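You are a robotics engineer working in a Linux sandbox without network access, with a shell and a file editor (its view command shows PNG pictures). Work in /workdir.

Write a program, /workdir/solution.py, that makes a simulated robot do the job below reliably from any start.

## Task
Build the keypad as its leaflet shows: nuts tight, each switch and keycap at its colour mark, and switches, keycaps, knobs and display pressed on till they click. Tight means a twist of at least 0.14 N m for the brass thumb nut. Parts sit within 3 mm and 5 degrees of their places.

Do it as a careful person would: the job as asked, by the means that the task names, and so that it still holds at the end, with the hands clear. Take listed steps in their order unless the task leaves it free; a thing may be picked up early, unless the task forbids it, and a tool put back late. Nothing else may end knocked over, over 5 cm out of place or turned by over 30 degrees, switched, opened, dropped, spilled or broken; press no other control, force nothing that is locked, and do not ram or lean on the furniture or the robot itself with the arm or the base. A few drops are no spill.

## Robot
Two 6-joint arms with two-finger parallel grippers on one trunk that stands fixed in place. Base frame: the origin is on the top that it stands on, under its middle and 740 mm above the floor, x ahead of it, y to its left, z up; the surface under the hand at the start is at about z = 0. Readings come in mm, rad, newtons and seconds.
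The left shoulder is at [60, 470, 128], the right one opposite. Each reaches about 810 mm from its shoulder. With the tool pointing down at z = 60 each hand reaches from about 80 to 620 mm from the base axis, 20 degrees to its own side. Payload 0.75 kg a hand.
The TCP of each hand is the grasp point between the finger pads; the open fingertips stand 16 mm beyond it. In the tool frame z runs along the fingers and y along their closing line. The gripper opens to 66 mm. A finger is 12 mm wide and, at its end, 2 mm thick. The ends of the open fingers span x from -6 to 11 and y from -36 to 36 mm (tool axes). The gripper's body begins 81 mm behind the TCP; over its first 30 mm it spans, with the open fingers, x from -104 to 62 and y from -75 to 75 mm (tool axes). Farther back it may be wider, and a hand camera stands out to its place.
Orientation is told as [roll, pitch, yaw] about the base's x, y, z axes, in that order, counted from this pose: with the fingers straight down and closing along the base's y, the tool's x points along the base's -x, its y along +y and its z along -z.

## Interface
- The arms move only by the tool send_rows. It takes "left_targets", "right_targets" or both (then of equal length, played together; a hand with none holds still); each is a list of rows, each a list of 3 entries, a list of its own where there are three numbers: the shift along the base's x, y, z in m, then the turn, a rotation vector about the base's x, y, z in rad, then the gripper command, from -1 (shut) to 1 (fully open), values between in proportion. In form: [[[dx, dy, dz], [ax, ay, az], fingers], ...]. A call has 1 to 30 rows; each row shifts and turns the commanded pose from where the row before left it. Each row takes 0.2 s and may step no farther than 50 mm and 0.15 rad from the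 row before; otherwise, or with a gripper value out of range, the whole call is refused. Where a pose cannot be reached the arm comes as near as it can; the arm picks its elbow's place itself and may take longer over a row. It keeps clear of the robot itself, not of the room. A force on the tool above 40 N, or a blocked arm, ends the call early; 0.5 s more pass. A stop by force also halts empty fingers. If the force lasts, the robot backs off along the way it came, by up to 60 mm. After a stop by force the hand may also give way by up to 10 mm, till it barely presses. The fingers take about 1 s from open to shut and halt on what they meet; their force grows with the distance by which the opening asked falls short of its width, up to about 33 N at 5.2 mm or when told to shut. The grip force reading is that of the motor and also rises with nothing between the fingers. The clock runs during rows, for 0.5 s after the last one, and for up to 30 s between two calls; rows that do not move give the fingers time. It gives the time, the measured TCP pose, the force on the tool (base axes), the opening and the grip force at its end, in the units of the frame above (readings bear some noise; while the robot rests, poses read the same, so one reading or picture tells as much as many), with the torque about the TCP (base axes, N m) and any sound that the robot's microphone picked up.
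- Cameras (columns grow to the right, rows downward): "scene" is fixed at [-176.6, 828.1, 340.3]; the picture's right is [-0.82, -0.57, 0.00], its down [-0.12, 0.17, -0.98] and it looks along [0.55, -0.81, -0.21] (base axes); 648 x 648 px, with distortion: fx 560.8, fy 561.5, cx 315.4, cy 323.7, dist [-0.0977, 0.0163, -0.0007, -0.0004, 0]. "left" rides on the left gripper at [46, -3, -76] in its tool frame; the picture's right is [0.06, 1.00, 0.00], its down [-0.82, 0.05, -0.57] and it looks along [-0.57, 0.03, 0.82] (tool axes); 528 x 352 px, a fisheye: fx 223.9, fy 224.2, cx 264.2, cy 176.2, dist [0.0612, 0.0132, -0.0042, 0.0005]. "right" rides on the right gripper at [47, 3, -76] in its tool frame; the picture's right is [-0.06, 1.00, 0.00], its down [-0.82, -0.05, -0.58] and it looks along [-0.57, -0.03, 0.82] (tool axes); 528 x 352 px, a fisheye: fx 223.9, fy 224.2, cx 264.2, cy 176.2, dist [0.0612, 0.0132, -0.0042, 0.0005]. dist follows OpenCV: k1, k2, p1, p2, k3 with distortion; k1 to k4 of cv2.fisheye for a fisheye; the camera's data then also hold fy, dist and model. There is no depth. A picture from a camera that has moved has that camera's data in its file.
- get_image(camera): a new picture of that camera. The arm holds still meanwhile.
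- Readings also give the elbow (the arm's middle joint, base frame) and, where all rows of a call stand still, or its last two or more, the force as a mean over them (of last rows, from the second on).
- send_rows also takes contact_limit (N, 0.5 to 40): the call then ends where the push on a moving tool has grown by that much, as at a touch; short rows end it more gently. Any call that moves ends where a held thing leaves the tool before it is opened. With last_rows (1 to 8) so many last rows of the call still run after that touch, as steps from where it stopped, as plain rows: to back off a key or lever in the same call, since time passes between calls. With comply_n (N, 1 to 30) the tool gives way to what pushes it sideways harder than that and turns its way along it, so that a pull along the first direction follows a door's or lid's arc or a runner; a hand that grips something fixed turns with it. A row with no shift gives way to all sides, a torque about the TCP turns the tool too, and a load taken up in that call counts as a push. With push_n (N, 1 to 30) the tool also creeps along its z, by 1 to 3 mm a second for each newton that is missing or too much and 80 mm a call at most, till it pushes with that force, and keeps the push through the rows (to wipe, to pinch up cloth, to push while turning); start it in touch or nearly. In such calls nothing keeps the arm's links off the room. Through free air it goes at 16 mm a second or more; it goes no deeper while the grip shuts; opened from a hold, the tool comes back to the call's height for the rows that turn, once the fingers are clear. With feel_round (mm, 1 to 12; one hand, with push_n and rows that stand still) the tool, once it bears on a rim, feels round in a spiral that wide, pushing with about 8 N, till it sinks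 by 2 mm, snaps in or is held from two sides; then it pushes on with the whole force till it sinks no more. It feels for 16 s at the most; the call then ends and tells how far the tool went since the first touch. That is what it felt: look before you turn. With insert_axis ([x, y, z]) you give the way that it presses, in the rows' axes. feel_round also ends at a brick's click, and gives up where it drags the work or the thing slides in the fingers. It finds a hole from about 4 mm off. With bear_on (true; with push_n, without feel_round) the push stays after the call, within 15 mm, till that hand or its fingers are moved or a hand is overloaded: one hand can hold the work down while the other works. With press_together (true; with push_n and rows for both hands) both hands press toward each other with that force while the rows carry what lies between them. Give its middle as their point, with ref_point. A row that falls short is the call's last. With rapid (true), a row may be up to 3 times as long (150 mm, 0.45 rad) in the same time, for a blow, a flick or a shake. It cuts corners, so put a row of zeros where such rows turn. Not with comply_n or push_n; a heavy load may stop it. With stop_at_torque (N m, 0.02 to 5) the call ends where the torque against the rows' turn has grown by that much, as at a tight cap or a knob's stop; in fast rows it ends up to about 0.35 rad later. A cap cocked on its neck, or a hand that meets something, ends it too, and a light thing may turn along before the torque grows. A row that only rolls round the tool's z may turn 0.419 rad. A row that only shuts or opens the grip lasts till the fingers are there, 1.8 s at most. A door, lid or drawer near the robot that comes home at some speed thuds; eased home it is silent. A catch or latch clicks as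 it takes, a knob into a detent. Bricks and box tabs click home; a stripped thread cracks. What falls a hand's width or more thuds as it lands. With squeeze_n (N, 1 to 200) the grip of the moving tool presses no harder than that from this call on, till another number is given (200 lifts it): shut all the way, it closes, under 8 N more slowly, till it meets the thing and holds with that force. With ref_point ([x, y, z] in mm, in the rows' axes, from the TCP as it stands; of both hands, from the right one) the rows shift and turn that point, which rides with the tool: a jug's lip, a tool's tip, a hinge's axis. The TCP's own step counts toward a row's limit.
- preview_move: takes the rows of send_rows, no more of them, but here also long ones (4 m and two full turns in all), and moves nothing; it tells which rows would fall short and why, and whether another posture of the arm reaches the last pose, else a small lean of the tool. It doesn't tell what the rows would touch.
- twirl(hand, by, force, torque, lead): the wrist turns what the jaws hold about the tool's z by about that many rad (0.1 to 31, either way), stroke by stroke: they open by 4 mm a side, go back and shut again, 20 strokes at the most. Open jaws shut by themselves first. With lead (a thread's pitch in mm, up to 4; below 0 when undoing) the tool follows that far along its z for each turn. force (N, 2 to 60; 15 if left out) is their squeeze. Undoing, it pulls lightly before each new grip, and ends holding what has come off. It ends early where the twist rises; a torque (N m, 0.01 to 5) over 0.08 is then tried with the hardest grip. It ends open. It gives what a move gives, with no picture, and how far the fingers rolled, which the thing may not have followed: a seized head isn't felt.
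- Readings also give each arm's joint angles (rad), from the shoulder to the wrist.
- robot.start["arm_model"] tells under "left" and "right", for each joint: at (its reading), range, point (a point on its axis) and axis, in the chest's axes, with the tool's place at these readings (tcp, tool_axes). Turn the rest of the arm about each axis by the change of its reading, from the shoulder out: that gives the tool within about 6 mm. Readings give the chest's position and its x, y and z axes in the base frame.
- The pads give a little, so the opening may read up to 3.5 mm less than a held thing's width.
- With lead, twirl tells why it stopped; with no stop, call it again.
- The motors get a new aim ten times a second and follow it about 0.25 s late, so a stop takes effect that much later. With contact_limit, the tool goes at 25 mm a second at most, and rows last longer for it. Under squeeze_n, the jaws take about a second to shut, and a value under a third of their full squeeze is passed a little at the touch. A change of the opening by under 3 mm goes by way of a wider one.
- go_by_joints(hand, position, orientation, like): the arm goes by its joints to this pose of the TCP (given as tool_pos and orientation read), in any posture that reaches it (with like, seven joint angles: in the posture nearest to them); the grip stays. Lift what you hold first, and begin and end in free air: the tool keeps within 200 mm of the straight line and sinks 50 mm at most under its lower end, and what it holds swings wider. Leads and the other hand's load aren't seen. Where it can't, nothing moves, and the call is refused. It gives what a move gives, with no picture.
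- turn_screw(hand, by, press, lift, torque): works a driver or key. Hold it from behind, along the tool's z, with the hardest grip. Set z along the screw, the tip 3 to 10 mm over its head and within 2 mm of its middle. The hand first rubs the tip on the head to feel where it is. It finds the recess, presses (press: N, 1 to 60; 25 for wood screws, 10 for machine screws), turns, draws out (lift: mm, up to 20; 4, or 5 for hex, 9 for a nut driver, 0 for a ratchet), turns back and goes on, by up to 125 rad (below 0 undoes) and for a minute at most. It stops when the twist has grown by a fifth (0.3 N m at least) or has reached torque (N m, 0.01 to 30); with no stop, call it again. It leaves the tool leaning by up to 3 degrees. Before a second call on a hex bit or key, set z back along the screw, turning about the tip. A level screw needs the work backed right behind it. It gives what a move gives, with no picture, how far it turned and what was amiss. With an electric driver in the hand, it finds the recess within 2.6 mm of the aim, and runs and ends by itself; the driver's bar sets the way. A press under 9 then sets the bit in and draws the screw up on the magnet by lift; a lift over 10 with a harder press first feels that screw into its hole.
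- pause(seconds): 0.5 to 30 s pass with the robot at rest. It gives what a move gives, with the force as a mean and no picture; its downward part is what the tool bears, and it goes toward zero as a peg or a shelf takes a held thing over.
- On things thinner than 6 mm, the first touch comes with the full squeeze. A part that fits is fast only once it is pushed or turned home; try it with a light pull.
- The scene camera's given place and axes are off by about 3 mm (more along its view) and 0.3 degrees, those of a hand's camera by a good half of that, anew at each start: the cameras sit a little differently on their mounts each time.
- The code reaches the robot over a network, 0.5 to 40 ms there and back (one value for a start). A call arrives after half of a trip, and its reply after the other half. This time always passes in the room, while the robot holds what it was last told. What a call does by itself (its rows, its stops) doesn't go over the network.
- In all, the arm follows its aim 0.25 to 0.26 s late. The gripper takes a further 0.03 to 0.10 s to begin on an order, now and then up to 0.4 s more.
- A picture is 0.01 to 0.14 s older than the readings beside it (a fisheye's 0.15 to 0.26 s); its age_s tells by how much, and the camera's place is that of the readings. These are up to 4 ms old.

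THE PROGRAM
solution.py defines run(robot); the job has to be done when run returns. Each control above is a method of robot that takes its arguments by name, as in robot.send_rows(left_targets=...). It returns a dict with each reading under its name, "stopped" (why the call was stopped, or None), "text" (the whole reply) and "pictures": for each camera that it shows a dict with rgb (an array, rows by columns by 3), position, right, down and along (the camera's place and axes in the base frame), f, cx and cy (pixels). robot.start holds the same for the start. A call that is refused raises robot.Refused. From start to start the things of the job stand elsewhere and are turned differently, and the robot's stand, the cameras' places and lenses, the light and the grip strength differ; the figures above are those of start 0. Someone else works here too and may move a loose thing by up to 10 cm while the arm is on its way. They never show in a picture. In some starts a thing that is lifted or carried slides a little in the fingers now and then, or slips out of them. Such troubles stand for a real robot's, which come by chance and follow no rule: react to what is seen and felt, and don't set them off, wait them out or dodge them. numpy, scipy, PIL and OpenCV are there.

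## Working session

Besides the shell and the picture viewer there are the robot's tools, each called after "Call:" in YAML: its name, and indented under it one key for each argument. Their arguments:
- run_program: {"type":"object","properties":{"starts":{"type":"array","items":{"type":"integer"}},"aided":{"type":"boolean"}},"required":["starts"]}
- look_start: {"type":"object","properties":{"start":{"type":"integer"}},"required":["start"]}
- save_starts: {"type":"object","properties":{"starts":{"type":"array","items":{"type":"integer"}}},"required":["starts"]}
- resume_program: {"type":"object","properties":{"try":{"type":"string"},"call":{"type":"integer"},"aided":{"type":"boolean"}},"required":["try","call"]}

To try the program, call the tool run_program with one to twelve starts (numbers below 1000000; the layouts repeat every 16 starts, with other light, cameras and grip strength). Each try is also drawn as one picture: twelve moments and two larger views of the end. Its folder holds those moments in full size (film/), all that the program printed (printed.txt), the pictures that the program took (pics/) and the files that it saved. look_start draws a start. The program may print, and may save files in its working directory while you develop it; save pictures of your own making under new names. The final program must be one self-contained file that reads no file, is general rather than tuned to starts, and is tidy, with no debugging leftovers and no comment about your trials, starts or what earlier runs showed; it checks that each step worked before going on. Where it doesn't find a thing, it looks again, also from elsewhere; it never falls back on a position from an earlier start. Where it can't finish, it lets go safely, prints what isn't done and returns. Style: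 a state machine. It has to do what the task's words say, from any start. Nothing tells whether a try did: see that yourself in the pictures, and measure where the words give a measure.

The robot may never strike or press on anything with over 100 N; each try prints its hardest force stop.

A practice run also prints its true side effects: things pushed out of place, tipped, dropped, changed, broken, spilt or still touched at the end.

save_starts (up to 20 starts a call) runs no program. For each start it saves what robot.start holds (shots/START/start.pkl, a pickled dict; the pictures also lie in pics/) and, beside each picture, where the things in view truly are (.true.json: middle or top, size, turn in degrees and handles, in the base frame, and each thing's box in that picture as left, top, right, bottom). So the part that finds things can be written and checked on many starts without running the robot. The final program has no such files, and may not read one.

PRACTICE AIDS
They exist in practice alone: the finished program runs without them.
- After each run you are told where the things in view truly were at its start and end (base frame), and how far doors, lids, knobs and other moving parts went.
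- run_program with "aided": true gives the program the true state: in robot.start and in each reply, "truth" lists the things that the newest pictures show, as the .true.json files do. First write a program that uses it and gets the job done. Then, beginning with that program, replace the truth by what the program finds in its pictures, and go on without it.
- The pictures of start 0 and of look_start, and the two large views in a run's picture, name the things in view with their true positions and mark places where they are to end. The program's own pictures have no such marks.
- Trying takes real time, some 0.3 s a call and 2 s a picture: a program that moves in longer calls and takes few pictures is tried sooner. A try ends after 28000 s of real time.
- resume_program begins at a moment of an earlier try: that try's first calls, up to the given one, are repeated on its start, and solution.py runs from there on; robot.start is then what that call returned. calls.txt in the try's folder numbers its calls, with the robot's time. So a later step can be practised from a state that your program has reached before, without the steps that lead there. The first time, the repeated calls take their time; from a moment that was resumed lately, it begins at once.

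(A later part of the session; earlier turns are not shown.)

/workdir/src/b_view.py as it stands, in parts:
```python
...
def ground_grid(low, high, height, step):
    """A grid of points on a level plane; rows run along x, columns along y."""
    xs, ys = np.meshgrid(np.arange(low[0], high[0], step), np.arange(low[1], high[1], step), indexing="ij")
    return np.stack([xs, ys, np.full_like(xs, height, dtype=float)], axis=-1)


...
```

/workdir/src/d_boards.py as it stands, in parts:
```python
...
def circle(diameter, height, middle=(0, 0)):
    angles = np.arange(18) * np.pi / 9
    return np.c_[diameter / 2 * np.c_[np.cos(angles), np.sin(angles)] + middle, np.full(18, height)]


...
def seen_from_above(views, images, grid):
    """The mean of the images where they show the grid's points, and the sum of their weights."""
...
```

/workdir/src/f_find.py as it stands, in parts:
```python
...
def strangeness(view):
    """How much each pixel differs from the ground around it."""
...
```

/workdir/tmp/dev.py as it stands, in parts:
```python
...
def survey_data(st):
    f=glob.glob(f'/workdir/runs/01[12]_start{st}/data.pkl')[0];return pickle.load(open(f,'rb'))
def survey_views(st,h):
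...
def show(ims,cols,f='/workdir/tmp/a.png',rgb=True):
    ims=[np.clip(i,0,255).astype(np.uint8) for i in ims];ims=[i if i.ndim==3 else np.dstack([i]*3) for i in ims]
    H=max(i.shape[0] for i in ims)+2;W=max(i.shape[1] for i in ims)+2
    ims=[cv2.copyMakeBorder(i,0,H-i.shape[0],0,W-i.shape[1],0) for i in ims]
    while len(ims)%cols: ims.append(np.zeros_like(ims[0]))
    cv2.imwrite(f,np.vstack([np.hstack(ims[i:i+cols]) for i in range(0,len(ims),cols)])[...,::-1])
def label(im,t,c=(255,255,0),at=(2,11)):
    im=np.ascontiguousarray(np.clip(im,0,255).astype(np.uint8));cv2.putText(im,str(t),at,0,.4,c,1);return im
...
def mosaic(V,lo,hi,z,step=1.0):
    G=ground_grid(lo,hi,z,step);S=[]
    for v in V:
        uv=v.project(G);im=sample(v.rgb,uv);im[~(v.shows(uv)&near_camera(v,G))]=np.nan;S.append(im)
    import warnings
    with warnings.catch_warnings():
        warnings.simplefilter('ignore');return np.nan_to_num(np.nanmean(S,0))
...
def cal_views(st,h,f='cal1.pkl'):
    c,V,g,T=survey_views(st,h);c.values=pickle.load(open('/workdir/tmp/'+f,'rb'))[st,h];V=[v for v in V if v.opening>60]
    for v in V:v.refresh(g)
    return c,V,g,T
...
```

```bash
cd /workdir; cat src/m_arm.py; cat tmp/dev.py
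```

```text
# ---------------------------------------------------------------- moving an arm

FULL_OPENING = 66.0
TRAVEL_HEIGHT = 95.0
STIFFNESS = np.array([400.0, 400.0, 180.0, 60.0, 60.0, 10.0])     # of the joints, in N m for each rad
UP = np.array([0, 0, 1.0])


class Trouble(Exception):
    """A step did not work out."""


def raised(frame, by):
    return pose(by * UP) @ frame


def reach_of(side, points):
    """How far points lie from a shoulder, seen from above."""
    return np.linalg.norm(np.asarray(points)[..., :2] - SHOULDERS[side][:2], axis=-1)


def line(start, goal, pace):
    """Poses along the straight way from start to goal, pace mm apart at most."""
    step = step_to(start, goal)
    count = int(np.ceil(max(np.linalg.norm(step[:3]) / pace, np.linalg.norm(step[3:]) / 0.12, 1)))
    return [nudged(start, step * k / count) for k in range(1, count + 1)]


class Arm:
    """One arm with its camera. Goals are true poses; the calibration turns them into commands."""

    def __init__(self, robot, side):
        self.robot, self.side = robot, side
        self.calibration = Calibration(side)
        self.gains = (1, 1, 1)
        self.reply = robot.start
        self.aim = self.read_pose()
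        self.lag = np.zeros(6)      # how far the joints stay behind their aim at the end of a descent
        self.gap = FULL_OPENING

    def reading(self, name):
        return np.array(self.reply[f"{self.side}_{name}"])

    def read_pose(self):
        frame = hand_down(self.reading("tool_pos"))
        frame[:3, :3] = Rotation.from_euler("xyz", self.reading("orientation")).as_matrix() @ frame[:3, :3]
        return frame

    def true_pose(self):
        return self.calibration.to_true(self.read_pose())

    def to_read(self, goal):
        read = self.calibration.to_read(goal)
        if read is None:
            raise Trouble(f"the {self.side} arm does not reach there")
        return read

    def look(self):
        picture = self.robot.get_image(camera=self.side)["pictures"][self.side]
        return View(picture, self.calibration, float(self.reading("opening")), self.gains)

    def follow(self, aims, **options):
        """Sends one row for each commanded pose. Returns why the arm stopped early, if it did."""
        fingers = float(np.clip(2 * self.gap / FULL_OPENING - 1, -1, 1))
        for first in range(0, len(aims), 30):
            batch = aims[first:first + 30]
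            steps = [step_to(a, b) for a, b in zip([self.aim] + batch, batch)]
            rows = [[(step[:3] / 1000).tolist(), step[3:].tolist(), fingers] for step in steps]
            self.reply = self.robot.send_rows(**{f"{self.side}_targets": rows}, **options)
            if self.reply["stopped"]:
                self.aim = self.read_pose()
                return self.reply["stopped"]
            self.aim = batch[-1]
        return None

    def take_command(self):
        """Makes the commanded pose a known one again; the hand has to be in free air."""
        aim = raised(self.read_pose(), 10)
        orientation = Rotation.from_matrix((aim @ hand_down((0, 0, 0)))[:3, :3]).as_euler("xyz")
        self.reply = self.robot.go_by_joints(hand=self.side, position=aim[:3, 3].tolist(),
                                             orientation=orientation.tolist(),
                                             like=self.reading("joint angles").tolist())
        self.aim = aim

    def move(self, aims):
        stopped = self.follow(aims)
        if stopped:
            raise Trouble(f"the {self.side} arm was stopped on its way: {stopped}")

    def shift(self, step, pace=20.0, rest=0, **options):
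        """Shifts (and turns) the commanded pose in a straight line."""
        aims = line(self.aim, nudged(self.aim, np.r_[step, np.zeros(6 - len(step))]), pace)
        return self.follow(aims + aims[-1:] * rest, **options)

    def arc(self, start, goal, pace):
        """Commanded poses along an arc about the shoulder, with the wrist turning within its range."""
        shoulder = SHOULDERS[self.side]
        ends = [joints_for(self.side, frame) for frame in (start, goal)]
        if any(joints is None for joints in ends):
            return line(start, goal, pace)
        spin = (ends[1][0] - ends[0][0]) - (ends[1][5] - ends[0][5])
        lean = turn_of(level((0, 0, 0), -spin) @ goal @ inverse(start))
        polar = [np.array([np.hypot(*p[:2]), np.arctan2(p[1], p[0]), p[2]])
                 for p in (start[:3, 3] - shoulder, goal[:3, 3] - shoulder)]
        change = polar[1] - polar[0]
        length = np.linalg.norm(change * (1, max(polar[0][0], polar[1][0]), 1))
        count = int(np.ceil(max(length / pace, (abs(spin) + np.linalg.norm(lean)) / 0.14, 1)))
        aims = []
        for share in np.arange(1, count + 1) / count:
            radius, bearing, height = polar[0] + share * change
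            frame = level((0, 0, 0), share * spin) @ pose(turn=share * lean) @ start
            frame[:3, 3] = shoulder + (radius * np.cos(bearing), radius * np.sin(bearing), height)
            aims.append(frame)
        return aims

    def way_to(self, aim, over, pace):
        """Commanded poses that lead up to the height over, across, and down to the aim."""
        first, last = (raised(frame, max(over - frame[2, 3], 0)) for frame in (self.aim, aim))
        rise = line(self.aim, first, 25) if first[2, 3] > self.aim[2, 3] + 1 else []
        sink = line(last, aim, 25) if last[2, 3] > aim[2, 3] + 1 else [aim]
        return rise + self.arc(first, last, pace) + sink

    def go(self, goal, over=0.0, pace=40.0):
        """Moves to about this pose, crossing at the height over or higher."""
        self.move(self.way_to(self.to_read(goal), over, pace))

    def land(self, goal, tolerance=0.5, over=0.0, pace=40.0, rise=32.0, attempts=4):
        """Comes down onto this pose, and again until it is within tolerance. Returns the step that is left.

        Coming from a leaning, turned pose above, all joints take up their friction the same way each time."""
        read = self.to_read(goal)
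        outward = unit(np.r_[read[:2, 3] - SHOULDERS[self.side][:2], 0])
        for attempt in range(attempts):
            aim = nudged(read, self.lag)
            above = nudged(aim, np.r_[rise * UP, 0.05 * outward + 0.03 * UP])
            way = line(self.aim, above, 20) if attempt else self.way_to(above, over, pace)
            self.move(way + [above] * 2 + line(above, raised(aim, 11), 7) + line(raised(aim, 11), aim, 3) + [aim])
            miss = step_to(self.read_pose(), read)
            self.lag = self.lag + miss * (0.6 if attempt else 1)
            if np.linalg.norm(miss * (1, 1, 0.25, 30, 30, 60)) < tolerance * (1 + attempt / 4):
                break
        return miss

    def arrive(self, goal, over=TRAVEL_HEIGHT, pace=40.0):
        """Comes down onto a pose in free air at a new place, and learns the joints' lag there."""
        self.lag = np.zeros(6)
        self.land(goal, over=over, pace=pace, attempts=1)

    def sink_to(self, height, beyond=3.0):
        """Lowers the tool to this true height, aiming at most beyond mm deeper. Returns how far above it stays."""
        left = self.true_pose()[2, 3] - height
        room = left + beyond
        while left > 0.5 and room > 0.3:
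            step = min(max(left - 0.7, 0.8), room)
            self.shift(-step * UP, pace=3.0, rest=1)
            room, left = room - step, self.true_pose()[2, 3] - height
        return left

    def set_gap(self, gap, **options):
        self.gap = gap
        self.follow([self.aim] * 2, **options)

    def push(self):
        return float(self.reading("contact_force")[2])

    def bearing_down(self, aim, force):
        """The commanded pose that presses straight down with this force where aim just touches."""
        joints = joints_for(self.side, aim)
        tool, axes, places = chain(self.side, joints)
        torques = np.cross(axes, tool[:3, 3] - places) @ (-force * UP) / 1000
        return chain(self.side, joints + torques / STIFFNESS)[0]

    def feel_down(self, depth, force=3.0):
        """Lowers the tool until it bears on something, by this depth at most. Returns whether it does."""
        free, top = self.push(), self.read_pose()[2, 3]
        clearance = self.aim[2, 3] - top
        while top - self.read_pose()[2, 3] < depth:
            self.shift(-2.5 * UP, rest=2)
            lost = clearance - (self.aim[2, 3] - self.read_pose()[2, 3])
            if self.push() - free > force and lost > 1 or lost > 8:
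                return True
        return False
import glob,pickle,sys,time,os
import numpy as np
np.set_printoptions(precision=2,suppress=True,linewidth=200)
for _f in sorted(glob.glob('/workdir/src/[a-y]_*.py')): exec(compile(open(_f).read(),_f,'exec'))
def survey_data(st):
    f=glob.glob(f'/workdir/runs/01[12]_start{st}/data.pkl')[0];return pickle.load(open(f,'rb'))
def survey_views(st,h):
    D=survey_data(st);c=Calibration(h)
    V=[View(d['pic'],c,d['r'][h+'_opening']) for d in D['data'] if d['h']==h]
    op=[v for v in V if v.opening>60];fit_mount(c,op);g=white_balance(op)
    for v in V: v.refresh(g)
    T={}
    for t in D['start']['truth']+sum([d['truth'] for d in D['data']],[]):
        n=t['name']
        if 'nut' in n: n+=str(int(t['centre'][1])//20)
        T.setdefault(n,t)
    return c,V,g,T
def show(ims,cols,f='/workdir/tmp/a.png',rgb=True):
    ims=[np.clip(i,0,255).astype(np.uint8) for i in ims];ims=[i if i.ndim==3 else np.dstack([i]*3) for i in ims]
    H=max(i.shape[0] for i in ims)+2;W=max(i.shape[1] for i in ims)+2
    ims=[cv2.copyMakeBorder(i,0,H-i.shape[0],0,W-i.shape[1],0) for i in ims]
    while len(ims)%cols: ims.append(np.zeros_like(ims[0]))
    cv2.imwrite(f,np.vstack([np.hstack(ims[i:i+cols]) for i in range(0,len(ims),cols)])[...,::-1])
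def label(im,t,c=(255,255,0),at=(2,11)):
    im=np.ascontiguousarray(np.clip(im,0,255).astype(np.uint8));cv2.putText(im,str(t),at,0,.4,c,1);return im
HH={'left':{'pink':(22,.5),'orange':(22,2),'green':(16,8)},'right':{'red':(13,3),'yellow':(13,2),'green':(13,3),'blue':(13,3),'orange':(22,2),'purple':(12,3)}}
def mosaic(V,lo,hi,z,step=1.0):
    G=ground_grid(lo,hi,z,step);S=[]
    for v in V:
        uv=v.project(G);im=sample(v.rgb,uv);im[~(v.shows(uv)&near_camera(v,G))]=np.nan;S.append(im)
    import warnings
    with warnings.catch_warnings():
        warnings.simplefilter('ignore');return np.nan_to_num(np.nanmean(S,0))
def rec_views(run):
    out=[]
    for d in pickle.load(open(glob.glob(f'/workdir/runs/{run}/rec.pkl')[0],'rb')):
        c=Calibration(d['h']);c.values=d['cal'];c.mount=d['mount'];c.blur=d.get('blur',.8);v=View(d['pic'],c,d['op'],d['gains']);v.tag=d['tag'];v.truth={t['name']:t for t in d['truth'] or []};out.append(v)
    return out
def crop(v,at,r=32,s=5):
    c=v.project(np.array(at,float));g=np.stack(np.meshgrid(np.arange(-r,r,1/s),np.arange(-r,r,1/s)),-1)
    return cv2.remap(v.rgb,(c-g).astype(np.float32),None,cv2.INTER_CUBIC)
def cal_views(st,h,f='cal1.pkl'):
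    c,V,g,T=survey_views(st,h);c.values=pickle.load(open('/workdir/tmp/'+f,'rb'))[st,h];V=[v for v in V if v.opening>60]
    for v in V:v.refresh(g)
    return c,V,g,T
def recs(run):
    out={}
    for f in sorted(glob.glob(f'/workdir/runs/{run}/rec/*.pkl')):
        d=pickle.load(open(f,'rb'));c=Calibration(d['h']);c.values=d['cal'];c.mount=d['mount'];c.blur=d['blur'];v=View(d['pic'],c,d['op'],d['gains']);v.tag=d['tag'];v.truth={t['name']:t for t in d['truth'] or []};v.n=int(f[-8:-4]);out[v.n]=v
    return out
def flip(v,s=1): return label(cv2.resize(v.rgb[::-1,::-1],None,fx=s,fy=s,interpolation=cv2.INTER_CUBIC),f'{v.n} {v.tag}')
def overlay(v,items,s=2,im=None):
    "items: (points in world, colour)"
    im=np.clip(cv2.resize(v.rgb,None,fx=s,fy=s,interpolation=cv2.INTER_CUBIC),0,255).astype(np.uint8).copy()
    for p,c in items:
        for q in (v.project(p)+.5)*s-.5:
            if np.all(abs(q)<5000): cv2.circle(im,(int(q[0]*8),int(q[1]*8)),8,c,-1,shift=3)
    return label(im[::-1,::-1],f'{getattr(v,"n","")} {getattr(v,"tag","")}')
def board_pts(v,B,F): return apply(F,measure_outlines(v,B,F,2)[0])
```

```bash
cd /workdir; cat tmp/exp.py; cat runs/011_start0/solution.py
```

```text
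# experiment helpers: exec'd inside solution.py during development
exec(open('/workdir/tmp/dev.py').read())
LOG=open('log.txt','w');REC=[]
def log(*a): print(*a,file=LOG,flush=True)
def start_no(): return int(os.getcwd().split('start')[-1].split('_')[0])
class Spy:
    "logs the calls; keeps the truth"
    def __init__(s,robot,n=0): s.r=robot;s.start=robot.start;s.n=n;s.truth={};s.Refused=robot.Refused;s.verbose=False
    def __getattr__(s,name):
        f=getattr(s.r,name)
        def call(**k):
            r=f(**k);s.n+=1
            for t in r.get('truth') or []: s.truth[t['name']]=t
            if name!='get_image' and text(r).strip(): log('  #%d'%s.n,name,{a:b for a,b in k.items() if 'targets' not in a},'|',text(r))
            return r
        return call
def text(r):
    import re
    return ' '.join(l for l in r['text'].split('\n') if not re.match(r'(left_|right_|chest|time:|stops so far|hardest press|(left|right) joints allow)',l))[:400]
def calibrated(robot,st=None):
    st=start_no() if st is None else st;A={};cal=pickle.load(open('/workdir/tmp/cal1.pkl','rb'))
    for h in('left','right'):
        a=Arm(robot,h);c,V,g,T=cal_views(st%16,h);a.calibration=c;a.gains=g;a.views=V;A[h]=a;a.take_command()
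    return A['left'],A['right']
def snap(a,tag=''):
    r=a.robot.get_image(camera=a.side);p=r['pictures'][a.side]
    d=dict(h=a.side,pic=p,tag=tag,op=float(a.reading('opening')),truth=r.get('truth'),cal=a.calibration.values.copy(),mount=a.calibration.mount,gains=a.gains,blur=a.calibration.blur)
    os.makedirs('rec',exist_ok=True);pickle.dump(d,open('rec/%04d.pkl'%a.robot.n,'wb'))
    return View(p,a.calibration,float(a.reading('opening')),a.gains)
def state(a,tag=''):
    t=a.true_pose();log('#%d'%a.robot.n,tag,'t=%.1f'%a.reply['time'],'true',t[:3,3],'aim-read',step_to(a.read_pose(),a.aim)*[1,1,1,1e3,1e3,1e3],'F',a.reading('contact_force'),'op',a.reading('opening'),a.reading('finger_force'),a.reply['stopped'] or '')
def ps(F): return '%s %s'%(F[:3,3],np.degrees(Rotation.from_matrix(F[:3,:3]).as_euler('xyz')))
def tr(robot,name):
    t=robot.truth.get(name);return t and (name,t['centre'],t['yaw'],t['tilt'],t['foot_top_z'])
def aimed(at,yaw,pitch,dist):
    "tool pose that looks at 'at' from pitch (>0: fingers lean forward), camera 'dist' away, target 15deg off the tool axis"
    R=level((0,0,0),yaw)@pose(turn=(0,-pitch,0))@hand_down((0,0,0))
    p=np.array([46,0,-76])+dist*np.array([-np.sin(.3),0,np.cos(.3)])
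    R[:3,3]=np.array(at)-R[:3,:3]@p;return R
def keep(robot,arms,**k):
    pickle.dump(dict(n=robot.n,arms={a.side:dict(aim=a.aim,lag=a.lag,gap=a.gap,reply={x:y for x,y in a.reply.items() if x!='pictures'},cal=a.calibration.values) for a in arms},**k),open('keep%d.pkl'%robot.n,'wb'));log('KEPT',robot.n)
def restore(robot,arms,f):
    D=pickle.load(open('/workdir/runs/'+f,'rb'));robot.n=D['n']
    for a in arms:
        d=D['arms'][a.side];a.aim,a.lag,a.gap,a.reply=d['aim'],d['lag'],d['gap'],d['reply'];a.calibration.values=d['cal']
    return D
def grip_pose(at,yaw):
    "fingertips' middle at this point"
    return hand_down(at,yaw)@pose((-FINGER_MIDDLE,0,-FINGERTIP))
LEVEL=[5,5,2,.003,.003,.05]
N={'case':'keypad case','circuit board':'keypad circuit board','switch plate':'switch plate','damper':'damper frame'}
def fit_small(views,part,f,spreads,margins,prior=None):
    S=SHAPES[part[0]];m=apply(f,S.middle);return fit_shape([Patch(v,m,np.linalg.norm(S.size)/2+10) for v in views],part,f,spreads,margins,prior)
def j6(a,T): 
    j=joints_for(a.side,T);return 9 if j is None else j[5]
def pick(R,part,at,floor,yaw,tip,width,period=np.pi/2,dx=0,k0=0):
    S=SHAPES[part[0]];f=S.resting(np.array(at,float),floor,np.radians(yaw));w=1 if S.period else 0
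    k=min(k0+np.arange(0,6.2,period),key=lambda k:abs(j6(R,f@grip_pose((0,0,tip),k))));G=grip_pose((0,0,tip),k)@pose((dx,0,0))
    R.gap=width+16;R.arrive(raised(f@G,45),over=75);v1=snap(R,'look')
    f=fit_small([v1],part,f,[8,8,0,0,0,.3*w],(6,6,5,3,2,1,0));log('look',part,ps(f))
    R.land(raised(f@G,S.height+2-tip),1.5);v2=snap(R,'pre')
    f=fit_small([v1,v2],part,f,[3,3,3,0,0,.2*w],(2,1,0,0));log('pre',ps(f))
    R.land(raised(f@G,3),.8);R.sink_to((f@G)[2,3]);R.set_gap(0);state(R,'shut');held=inverse(R.true_pose())@f
    R.shift((0,0,40));v=snap(R,'held');H=fit_small([v],part,v.tool@held,[2,2,1.5,.05,.05,.1*w],(2,1,1,0,0,0));log('held',ps(inverse(v.tool@held)@H),'in tool',ps(inverse(v.tool)@H))
    return inverse(v.tool)@H
def exp_case(robot,L):
    sc,F=search_board(L.views,CASE,8,np.array([(60,-250),(560,250)]));F,q=follow_outlines(L.views,CASE,F,LEVEL)
    y0=yaw_of(F);y1=np.radians(-28);y1=y0+wrap(y1-y0,np.pi);goal=level((300,-20,8),y1)
    k=min((0,np.pi),key=lambda k:max(abs(j6(L,hand_down(f[:3,3]+(0,0,30),yaw_of(f)+k))) for f in (F,goal)))
    G=grip_pose((0,32,10.8),k)
    L.arrive(raised(F@G,60));v=snap(L,'case');F,q=follow_outlines([v],CASE,F,[5,5,3,.03,.03,.05]);log('case',ps(F),q)
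    L.gap=24;L.land(raised(F@G,8),1.5);log(L.feel_down(14),ps(inverse(F@G)@L.true_pose()));state(L);L.shift((0,0,3));L.set_gap(0);state(L);L.shift((0,0,35),6);state(L)
    L.move(line(L.aim,raised(L.to_read(goal@G),32),15));L.shift((0,0,-35),5,rest=1);L.set_gap(24);L.shift((0,0,60));v=snap(L,'after')
    F,q=follow_outlines([v],CASE,goal,LEVEL,(16,12,8,6,4,3,2,2));F[2,3]=8;return F
def exp_boards(robot,L,F):
    placed=[]
    for B in BOARDS:
        sc,P=search_board(L.views,B,20,np.array([(60,100),(560,450)]));P,q=follow_outlines(L.views,B,P,LEVEL)
        if B is DAMPER and np.sin(yaw_of(P))>0: P=P@level((0,0,0),np.pi)
        seat=F@pose(B.seat)
        G,k=min([(grip_pose((-32*np.cos(k),0,-1.5),k),k) for k in (0,np.pi)],key=lambda o:reach_of('left',(seat@o[0])[:3,3]))
        L.gap=66;L.go(raised(seat@G@pose((40,0,0)),42),over=70);v=snap(L,'case')
        F,q=follow_outlines([v],stack(placed),F,LEVEL);F=level(F[:3,3],yaw_of(F));seat=F@pose(B.seat)
        L.arrive(raised(P@G@pose((40,0,0)),40),over=80);v=snap(L,'board');P,q=follow_outlines([v],B,P,LEVEL);P=level(P[:3,3],yaw_of(P))
        L.gap=min(66,B.size[1]+14);L.land(raised(P@G,8),1.5);L.sink_to((P@G)[2,3]);L.set_gap(0);held=inverse(L.true_pose())@P
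        L.arrive(raised(seat@inverse(held),35),over=80,pace=30);v=snap(L,'held')
        H,q=follow_outlines([v],B,v.tool@held,[2,2,2,.03,.03,.02],(6,4,3,2,2));held=inverse(v.tool)@H
        m=L.land(raised(seat@inverse(held),STUD_TOP-B.seat[2]+2.5),.5)
        v=snap(L,'hover');H,q=follow_outlines([v],B,v.tool@held,[1,1,1,.01,.01,.01],(3,2,2));log('hover',B.name,q,ps(inverse(seat)@H))
        log('sink',L.sink_to((seat@inverse(held))[2,3]+(9.5 if B is CIRCUIT else 3)));state(L)
        v=snap(L,'down');H,q=follow_outlines([v],B,v.tool@held,[1,1,1,.05,.05,.01],(6,4,3,2,2));log('down',q,ps(inverse(seat)@H))
        L.set_gap(min(66,B.size[1]+8));L.shift((0,0,40));placed.append(B);v=snap(L,'after');log('after',tr(robot,N[B.name]),tr(robot,N['case']))
    L.gap=66;L.go(hand_down((300,330,150)),over=100)
    return F
def exp_stack(R,F):
    K=stack(BOARDS);V=[]
    for x,k in ((-50,0),(50,np.pi)):
        R.go(F@grip_pose((x,-10,70),k),over=110);V.append(snap(R,'stack'))
    sc,F=search_board(V,K,8,np.array([F[:2,3]-160,F[:2,3]+160]));log('search',sc,ps(F))
    for v in V: log(ps(follow_outlines([v],K,F,[5,5,5,.03,.03,.05])[0]))
    F,q=follow_outlines(V,K,F,[5,5,5,.01,.01,.05]);log('case',ps(F),q);return F
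def truths(robot,*keys): log('  truth',[(t['name'][:9],t['centre'],t['yaw'],t['tilt'],t['foot_top_z']) for t in pickle.load(open('rec/%04d.pkl'%robot.n,'rb'))['truth'] if any(k in t['name'] for k in keys)])
FLIP=np.diag([-1,1,-1,1.])
def hover(R,part,held,F,site,h=6,blocks=(),off=(0,0)):
    "site: pose of the part at first contact, in the case frame"
    S=SHAPES[part[0]];K=stack(BOARDS,blocks);want=0 if site[0,3]>0 else np.pi
    if S.period: site=min((site@level((0,0,0),k) for k in np.arange(0,6.2,S.period)),key=lambda s:abs(wrap(yaw_of(s@inverse(held)@FLIP)-want)))
    else: at=held[:3,3];held=FLIP.copy();held[:3,3]=at;site=site@level((0,0,0),want)
    goal=lambda h: raised(F@pose((*off,0))@site@inverse(held),h)
    R.arrive(goal(25),over=80);v=snap(R,'over');v.blank(apply(v.tool@held,S.corners));F,q=follow_outlines([v],K,F,[3,3,3,.005,.005,.02],(8,6,4,3,2,2));log('case',ps(F),q)
    m=R.land(goal(h),.7);state(R,'hover');v=snap(R,'hover');v.blank(apply(v.tool@held,S.corners));F,q=follow_outlines([v],K,F,[3,3,3,.005,.005,.02],(4,3,2,2));e=inverse(F@site)@v.tool@held;log('case',ps(F),q,'part',ps(e))
    if np.linalg.norm(step_to(v.tool,goal(h))[:2])>.8 or e[2,3]<0: m=R.land(goal(h),.7);state(R,'hover2')
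    return F,site,held
def roll(R,by,step=.41,rest=0,down=0,**o):
    n=int(np.ceil(abs(by)/step));A=[raised(R.aim@pose(turn=(0,0,by*k/n)),-down*k/n) for k in range(1,n+1)]
    return R.follow(A+A[-1:]*rest,**o)
import sys; sys.path.insert(0,'/workdir/tmp')
from base import *
RS=[(330,-430,150,0),(400,-300,150,0),(400,-150,150,0),(300,-30,150,.6),(330,-60,130,1.57),(230,-60,150,1.57),(230,-170,150,1.57),(230,-300,150,1.57),(260,-420,150,1.57),(250,-330,100,2.9),(200,-170,100,2.9),(300,-250,80,1.57),(320,-220,80,0),(330,-300,80,-1.57),(200,-250,150,-1.57),(260,-480,150,-1.57)]
LS=[(400,290,150,0),(290,290,150,0),(300,290,90,1.57),(380,250,90,.3),(400,130,150,0),(330,250,100,-1.57),(330,100,150,-1.57),(280,20,130,-1.57),(200,120,150,-1.57),(250,280,100,-2.9),(250,100,130,-.5),(300,400,150,0)]
def run(robot):
    R=Arm(robot,'right');L=Arm(robot,'left')
    for x,y,z,a in LS: L.go([x,y,z],[0,0,a],hold=1);L.pic()
    R.r=L.r
    for x,y,z,a in RS: R.go([x,y,z],[0,0,a],hold=1);R.pic()
    R.go([330,-100,120],[0,0,0])
    for g in (.3,-.4,-1):
        R.go(R.cp,g=g,hold=3);R.pic()
    save(robot)
```

```bash
cd /workdir; cat solution.py; ls runs | tr '\n' ' '
```

```text
exec(open('/workdir/tmp/exp.py').read())
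import traceback
def run(robot):
    robot=Spy(robot);L,R=calibrated(robot);st=start_no();T=survey_views(st,'right')[3]
    F=exp_boards(robot,L,exp_case(robot,L));F=exp_stack(R,F);keep(robot,(L,R),F=F)
    def where(tag): log('  ',tag,'#%d'%robot.n,'j6 %.2f'%j6(R,R.read_pose()),'at',(inverse(F@site)@R.true_pose()@held)[:3,3].round(1),'Fz',R.push(),'T',R.reading('torque')[2],'op',R.reading('opening'),(R.reply['stopped'] or '')[11:50])
    def tn():
        snap(R);t=pickle.load(open('rec/%04d.pkl'%robot.n,'rb'))['truth'];c=[x for x in t if 'case' in x['name']][0];n=min((x for x in t if 'nut' in x['name']),key=lambda x:np.linalg.norm(x['centre'][:2]-(F@site)[:2,3]))
        log('     case',c['centre'][:2],c['yaw'],'nut',n['yaw']-c['yaw'],n['foot_top_z'][0])
    def holding(): return 16.5<R.reading('opening')<21
    def regrip(dx,a=-1):
        nonlocal F
        R.set_gap(32);R.shift((0,0,45));R.take_command()
        G=F@pose((x,STUD_Y,19.5));k=yaw_of(G);G=min((level(G[:3,3],y)@grip_pose((0,0,0),0)@pose((3.5-dx,0,0)) for y in np.arange(0,6.28,.1)),key=lambda g:abs(j6(R,g)-a))
        R.arrive(raised(G,30),over=0);v=snap(R);F,q=follow_outlines([v],stack(BOARDS),F,[5,5,3,.005,.005,.04],(12,8,6,4,3,2,2))
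        G[:3,3]=(F@pose((x,STUD_Y,19.5))@level((0,0,0),yaw_of(G@FLIP)-yaw_of(F))@grip_pose((0,0,0),0)@pose((3.5-dx,0,0)))[:3,3]
        R.land(raised(G,3),.8);R.sink_to(G[2,3]);R.set_gap(0,squeeze_n=200);where('regrip %.2f'%q)
    for x,t in zip(STUD_X,[t for n,t in T.items() if 'nut' in n]):
        part=('nut','brass',0);R.follow([R.aim],squeeze_n=200)
        held=pick(R,part,np.array(t['centre'][:2])-(4,1),8,0,2.5,19.6,period=.3,dx=2.5)
        if not holding(): R.gap=40;continue
        F,site,held=hover(R,part,held,F,pose((x,STUD_Y,STUD_TOP)))
        R.feel_down(10);where('down');home=R.read_pose()[:3,3]-(0,0,2.5);ok=False
        for i in range(12):
            R.set_gap(0,squeeze_n=15)
            if not holding(): break
            by=2.5-j6(R,R.aim);s=roll(R,by,rest=1,stop_at_torque=.1)
            if s: ok=True;break
            R.set_gap(28);R.shift(np.clip(.4*(home-R.read_pose()[:3,3]),-2,2));roll(R,-4.7)
        where('end %d'%i);tn()
        if ok:
            dx=3.5 if x<0 else 0
            for tq,step in ((-.1,.05),(.15,.05),(.2,.05),(.25,.05),(-.15,.05),(.3,.1),(.4,.1),(.6,.2),(-.2,.05),(-.3,.05)):
                regrip(dx)
                if not holding(): break
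                roll(R,.6*np.sign(tq),step,stop_at_torque=abs(tq));where('tq %.2f'%tq);tn()
        R.set_gap(30);R.shift((0,0,60));R.take_command()
        F=exp_stack(R,F)
002_start1 003_start2 004_start2 004_start3 004_start4 005_start14 005_start2 006_start18 006_start2 007_start0 008_start0 009_start0 010_start0 010_start3 011_start0 011_start1 011_start3 011_start4 011_start5 011_start6 011_start7 011_start8 012_start10 012_start11 012_start12 012_start13 012_start14 012_start15 012_start2 012_start9 013_start0 013_start4 014_start2 014_start8 015_start2 016_start2 017_start2 017_start8 018_start2 018_start7 019_start2 019_start3 020_start5 021_start10 021_start5 022_start2 022_start4 023_start2 023_start4 024_start2 024_start4 
```

```bash
cd /workdir
python3 -c "
import cv2;a=cv2.imread('tmp/lay_a.png');print(a.shape)"; python3 - <<'E'
exec(open('/workdir/tmp/dev.py').read())
D=survey_data(0);print(D['start'].keys());print(D['start']['truth'][:3])
for st in range(16):
    T=survey_views(st,'right')[3]
    print(st,len(T),[ (n[:14],[int(c) for c in t['centre']],int(t['tilt'])) for n,t in T.items() if t['tilt']>3 or (t['foot_top_z'][0] not in (8,) and not any(k in n for k in('board','plate','damper','rack','leaflet','mat')))])
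E
```

```text
(1020, 1920, 3)
dict_keys(['stopped', 'text', 'time', 'left_tool_pos', 'left_orientation', 'left_contact_force', 'left_torque', 'left_opening', 'left_finger_force', 'left_joint angles', 'left_elbow', 'right_tool_pos', 'right_orientation', 'right_contact_force', 'right_torque', 'right_opening', 'right_finger_force', 'right_joint angles', 'right_elbow', 'chest position', 'chest axes', 'truth', 'pictures', 'arm_model'])
[{'name': 'keypad case', 'centre': [257.0, 10.0, 20.0], 'size': [244.0, 70.0, 24.0], 'yaw': -90.0, 'tilt': 0, 'foot_top_z': [8.0, 32.0]}, {'name': 'keypad circuit board', 'centre': [464.0, 153.0, 17.0], 'size': [232.0, 56.0, 19.0], 'yaw': 87.0, 'tilt': 0, 'foot_top_z': [8.0, 27.0]}, {'name': 'damper frame', 'centre': [329.0, 290.0, 22.0], 'size': [172.0, 28.0, 3.0], 'yaw': -90.0, 'tilt': 0, 'foot_top_z': [20.0, 23.0]}]
0 16 [('red key switch', [136, -331, 7], 0), ('brown key swit', [165, -148, 7], 144), ('yellow key swi', [124, -172, 7], 0), ('white keycap', [323, -445, 5], 0)]
1 17 [('blue key switc', [96, -301, 7], 0), ('green key swit', [99, -360, 7], 0), ('white keycap', [355, -489, 5], 0)]
2 16 [('brown key swit', [176, -125, 7], 0), ('blue key switc', [41, -315, 7], 0), ('white key swit', [87, -187, 7], 0), ('yellow key swi', [198, -198, 7], 0), ('white keycap', [215, -483, 5], 0)]
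3 19 [('white keycap', [288, -424, 11], 40)]
4 16 [('keypad case', [288, 9, 19], 0), ('white key swit', [180, -230, 7], 0), ('green key swit', [185, -349, 8], 96)]
5 16 [('white keycap', [285, -430, 9], 23)]
6 17 [('blue key switc', [236, -447, 7], 0)]
7 16 [('keypad circuit', [487, 79, 17], 11), ('red key switch', [174, -260, 7], 0), ('brown key swit', [99, -39, 7], 0)]
8 17 [('brown key swit', [157, -57, 7], 144), ('blue key switc', [206, -442, 7], 0)]
9 17 [('keypad case', [276, 50, 19], 0), ('white keycap', [402, -521, 5], 0)]
10 16 []
11 16 [('brown key swit', [100, -51, 7], 0), ('blue key switc', [175, -382, 7], 0), ('white key swit', [165, -185, 7], 0), ('green key swit', [36, -263, 7], 0), ('yellow key swi', [39, -140, 7], 0)]
12 16 [('yellow key swi', [173, -176, 8], 75), ('white keycap', [342, -442, 5], 0)]
13 16 [('keypad case', [204, -45, 19], 1), ('red key switch', [169, -303, 8], 96), ('blue key switc', [148, -361, 7], 0), ('white keycap', [205, -470, 5], 0)]
14 16 [('keypad case', [282, -21, 19], 0), ('brown key swit', [168, -155, 8], 96), ('green key swit', [122, -358, 7], 0), ('yellow key swi', [177, -215, 7], 132)]
15 16 [('keypad case', [393, 54, 19], 0)]
```

View /workdir/tmp/lay_a.png

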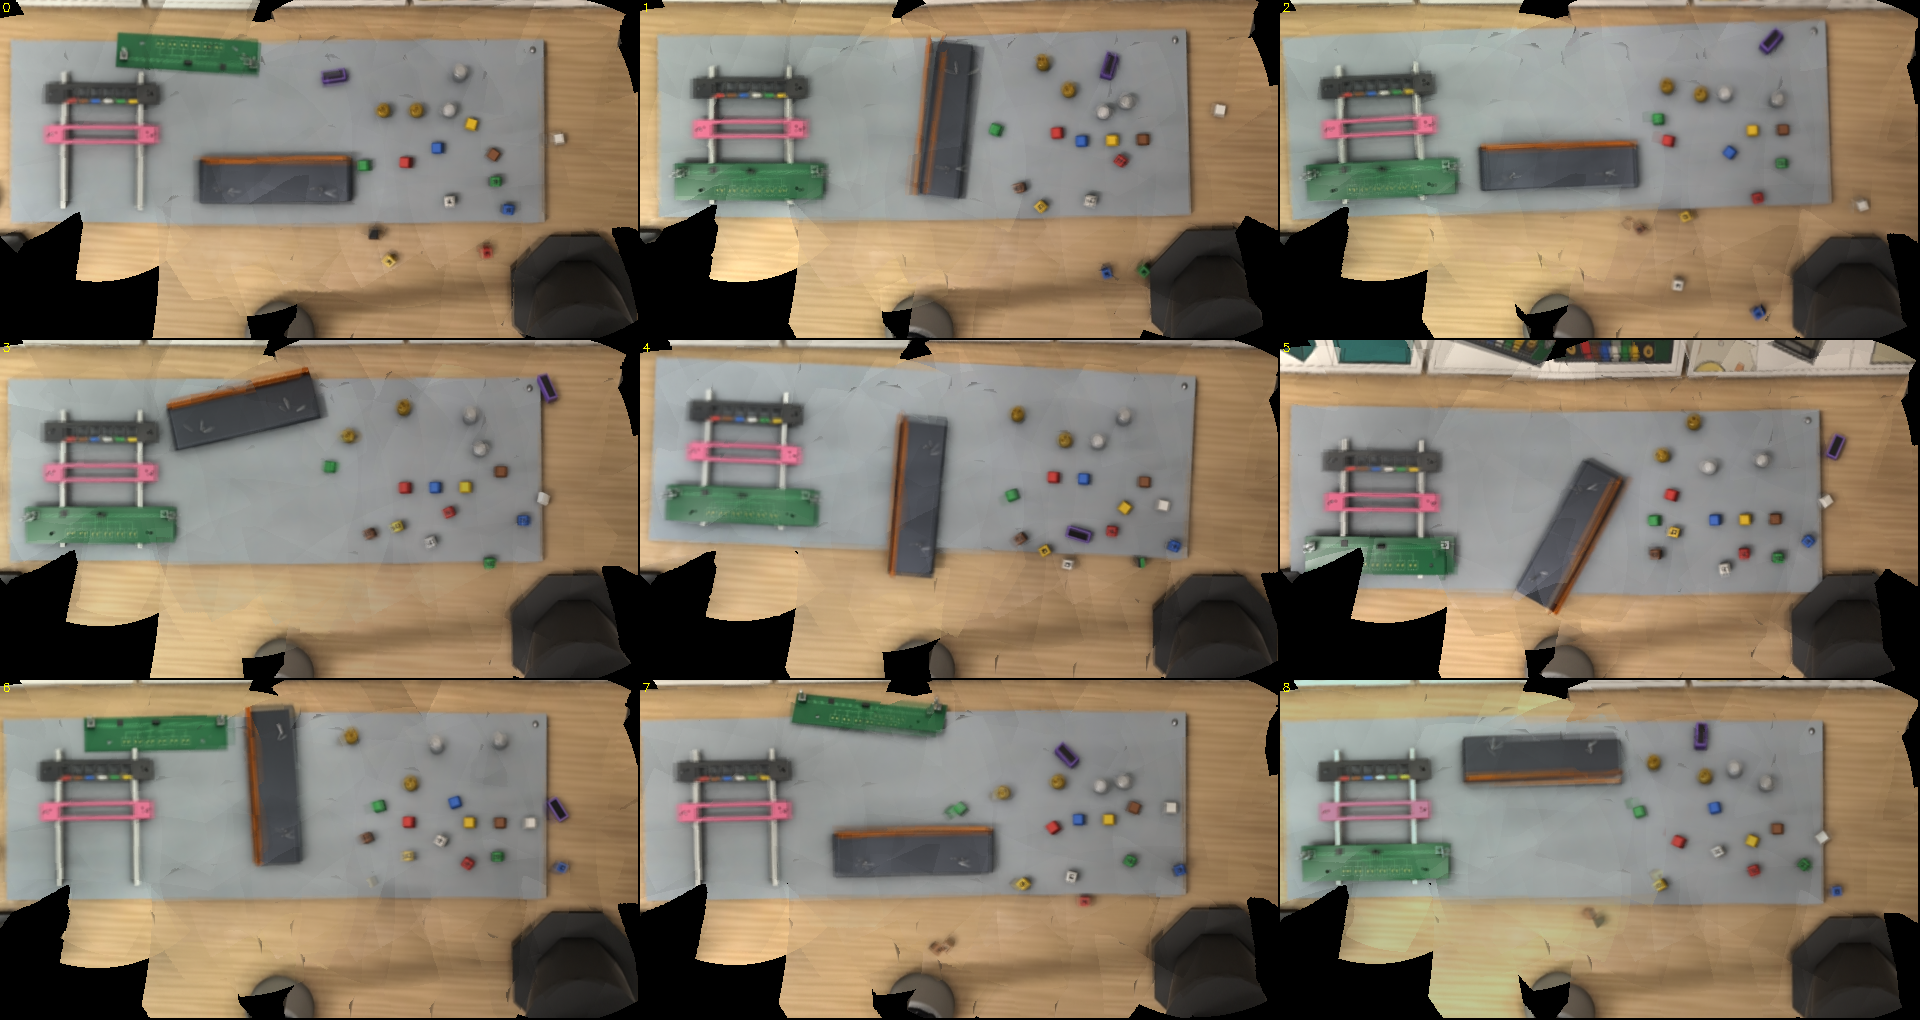

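```bash
cd /workdir; python3 - <<'E'
exec(open('/workdir/tmp/dev.py').read())
D=survey_data(0);m=D['start']['arm_model']['right']
print({k:(v if k!='joints' else [(j['range']) for j in v]) for k,v in m.items()} if isinstance(m,dict) else m)
E
grep -n "def go" -A22 tmp/base.py | head -50; cat tmp/t19.py | head -40
```

```text
{'at': [0.56845, -0.12706, 0.0, 1.74219, 0.0, 1.54566, 0.57317], 'range': [[-3.05433, 3.05433], [-1.81514, 1.22173], [0.0, 0.0], [0.03491, 3.10669], [-3.05433, 3.05433], [-1.8326, 2.19911], [-3.05433, 3.05433]], 'point': [[60.0, -470.0, -48.0], [60.0, -470.0, 0.0], [60.0, -470.0, 0.0], [77.8, -458.7, 305.2], [246.1, -351.1, 296.3], [330.3, -297.3, 291.8], [328.6, -298.4, 187.1]], 'axis': [[0.0, 0.0, 1.0], [-0.5384, 0.8427, 0.0], [0.0, 0.0, 0.0], [-0.5384, 0.8427, 0.0], [0.8419, 0.5378, -0.0444], [-0.5384, 0.8427, -0.0001], [-0.0162, -0.0105, -0.9998]], 'slides': [False, False, False, False, False, False, False], 'tcp': [327.2, -299.4, 92.1], 'tool_axes': [[-0.9999, 0.0056, 0.0154], [0.0055, 0.9999, -0.0106], [-0.0154, -0.0105, -0.9998]]}
16:    def go(s,p,o=None,g=None,step=45,hold=0,**k):
17-        if g is not None: s.g=g
18-        d=np.array(p,float)-s.cp
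19-        R=s.cR if o is None else rpy2R(o)
20-        rv=Rot.from_matrix(R@s.cR.T).as_rotvec()
21-        n=int(max(1,np.ceil(np.linalg.norm(d)/step),np.ceil(np.linalg.norm(rv)/0.14)))
22-        rows=[[list(d/n/1000),list(rv/n),s.g]]*n+[[[0,0,0],[0,0,0],s.g]]*hold
23-        for i in range(0,len(rows),30): s.send(rows[i:i+30],**k)
24-        s.cp=np.array(p,float);s.cR=R
25-        log('go',s.h,p,o,'->',s.pos(),s.r[s.h+'_orientation'],s.r['stopped'],s.r['time'],s.r[s.h+'_contact_force'])
26-    def pic(s):
27-        r=s.robot.get_image(camera=s.h)
28-        DATA.append(dict(h=s.h,pic=r['pictures'][s.h],truth=r.get('truth'),r={k:v for k,v in s.r.items() if k not in('pictures','truth')},cp=s.cp,cR=s.cR))
29-        return r
30-def save(robot): pickle.dump(dict(data=DATA,start=robot.start),open('data.pkl','wb'))
exec(open('/workdir/tmp/dev.py').read())
D=pickle.load(open('/workdir/runs/019_start2/D.pkl','rb'))
X=[];Y=[]
for tag,aim,read,F,T,q in D:
    qa,qr=joints_for('right',aim),joints_for('right',read);tool,ax,pl=chain('right',qr)
    J=np.vstack([np.cross(ax,tool[:3,3]-pl).T/1000,ax.T]);tau=-J.T@np.r_[F,T]
    X.append(qa-qr);Y.append(tau)
X,Y=np.array(X),np.array(Y)
for i in range(len(D)): 
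    if i<32: print(D[i][0],X[i]*1e3,Y[i],D[i][2][:3,3])
for j in range(6):
    A=np.c_[X[:,j],np.arange(len(X))<len(X)//2,np.ones(len(X))];c=np.linalg.lstsq(A,Y[:,j],rcond=None)[0];print(j,c,np.std(A@c-Y[:,j]))
```

View /workdir/start0/pics/000_scene.png

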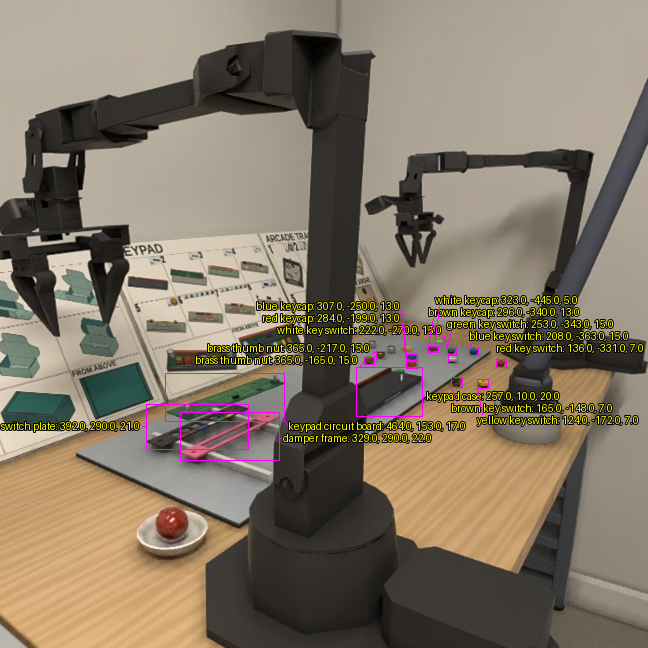

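```bash
cd /workdir; cp src/f_find.py tmp/f_find_old.txt; cat > tmp/u1.py <<'E'
exec(open('/workdir/tmp/dev.py').read())
def blobs2(views, region=BENCH):
    cell = 1.5
    grid = ground_grid(region[0], region[1], 12, cell)
    image = seen_from_above(views, [strangeness(view) for view in views], grid)[0]
    smooth = cv2.GaussianBlur(image, (0, 0), 8 / cell)
    xx, yy, xy = (cv2.Sobel(smooth, cv2.CV_32F, *order, ksize=3) / 4 for order in ((2, 0), (0, 2), (1, 1)))
    roundness = (-(xx + yy) / 2 - np.hypot((xx - yy) / 2, xy)) * (8 / cell) ** 2
    peaks = (roundness == cv2.dilate(roundness, np.ones((21, 21), np.uint8))) & (roundness > 0.02)
    o=np.argsort(-roundness[peaks])
    return grid[peaks][o],roundness[peaks][o],image
ims=[]
for st in map(int,sys.argv[1:]):
    c,V,g,T=cal_views(st,'right');t=time.time()
    lo,hi=(-20,-600),(525,100)
    B,q,im=blobs2(V,np.array([lo,hi]));t=time.time()-t
    M=np.clip(mosaic(V,lo,hi,12,1.5),0,255).astype(np.uint8)[::-1,::-1].copy()
    for b,s in zip(B,q):
        p=(int((hi[1]-b[1])/1.5),int((hi[0]-b[0])/1.5));cv2.circle(M,p,10,(255,0,255),1);cv2.putText(M,'%d'%(s*100),(p[0]+9,p[1]),0,.35,(0,0,0),1)
    ims.append(label(M,f'{st} {len(B)} {t:.1f}s'))
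show(ims,4)
E
python3 tmp/u1.py 0 1 2 3 4 6 7 8 9 11 13 14
```

```text
(no output)
```

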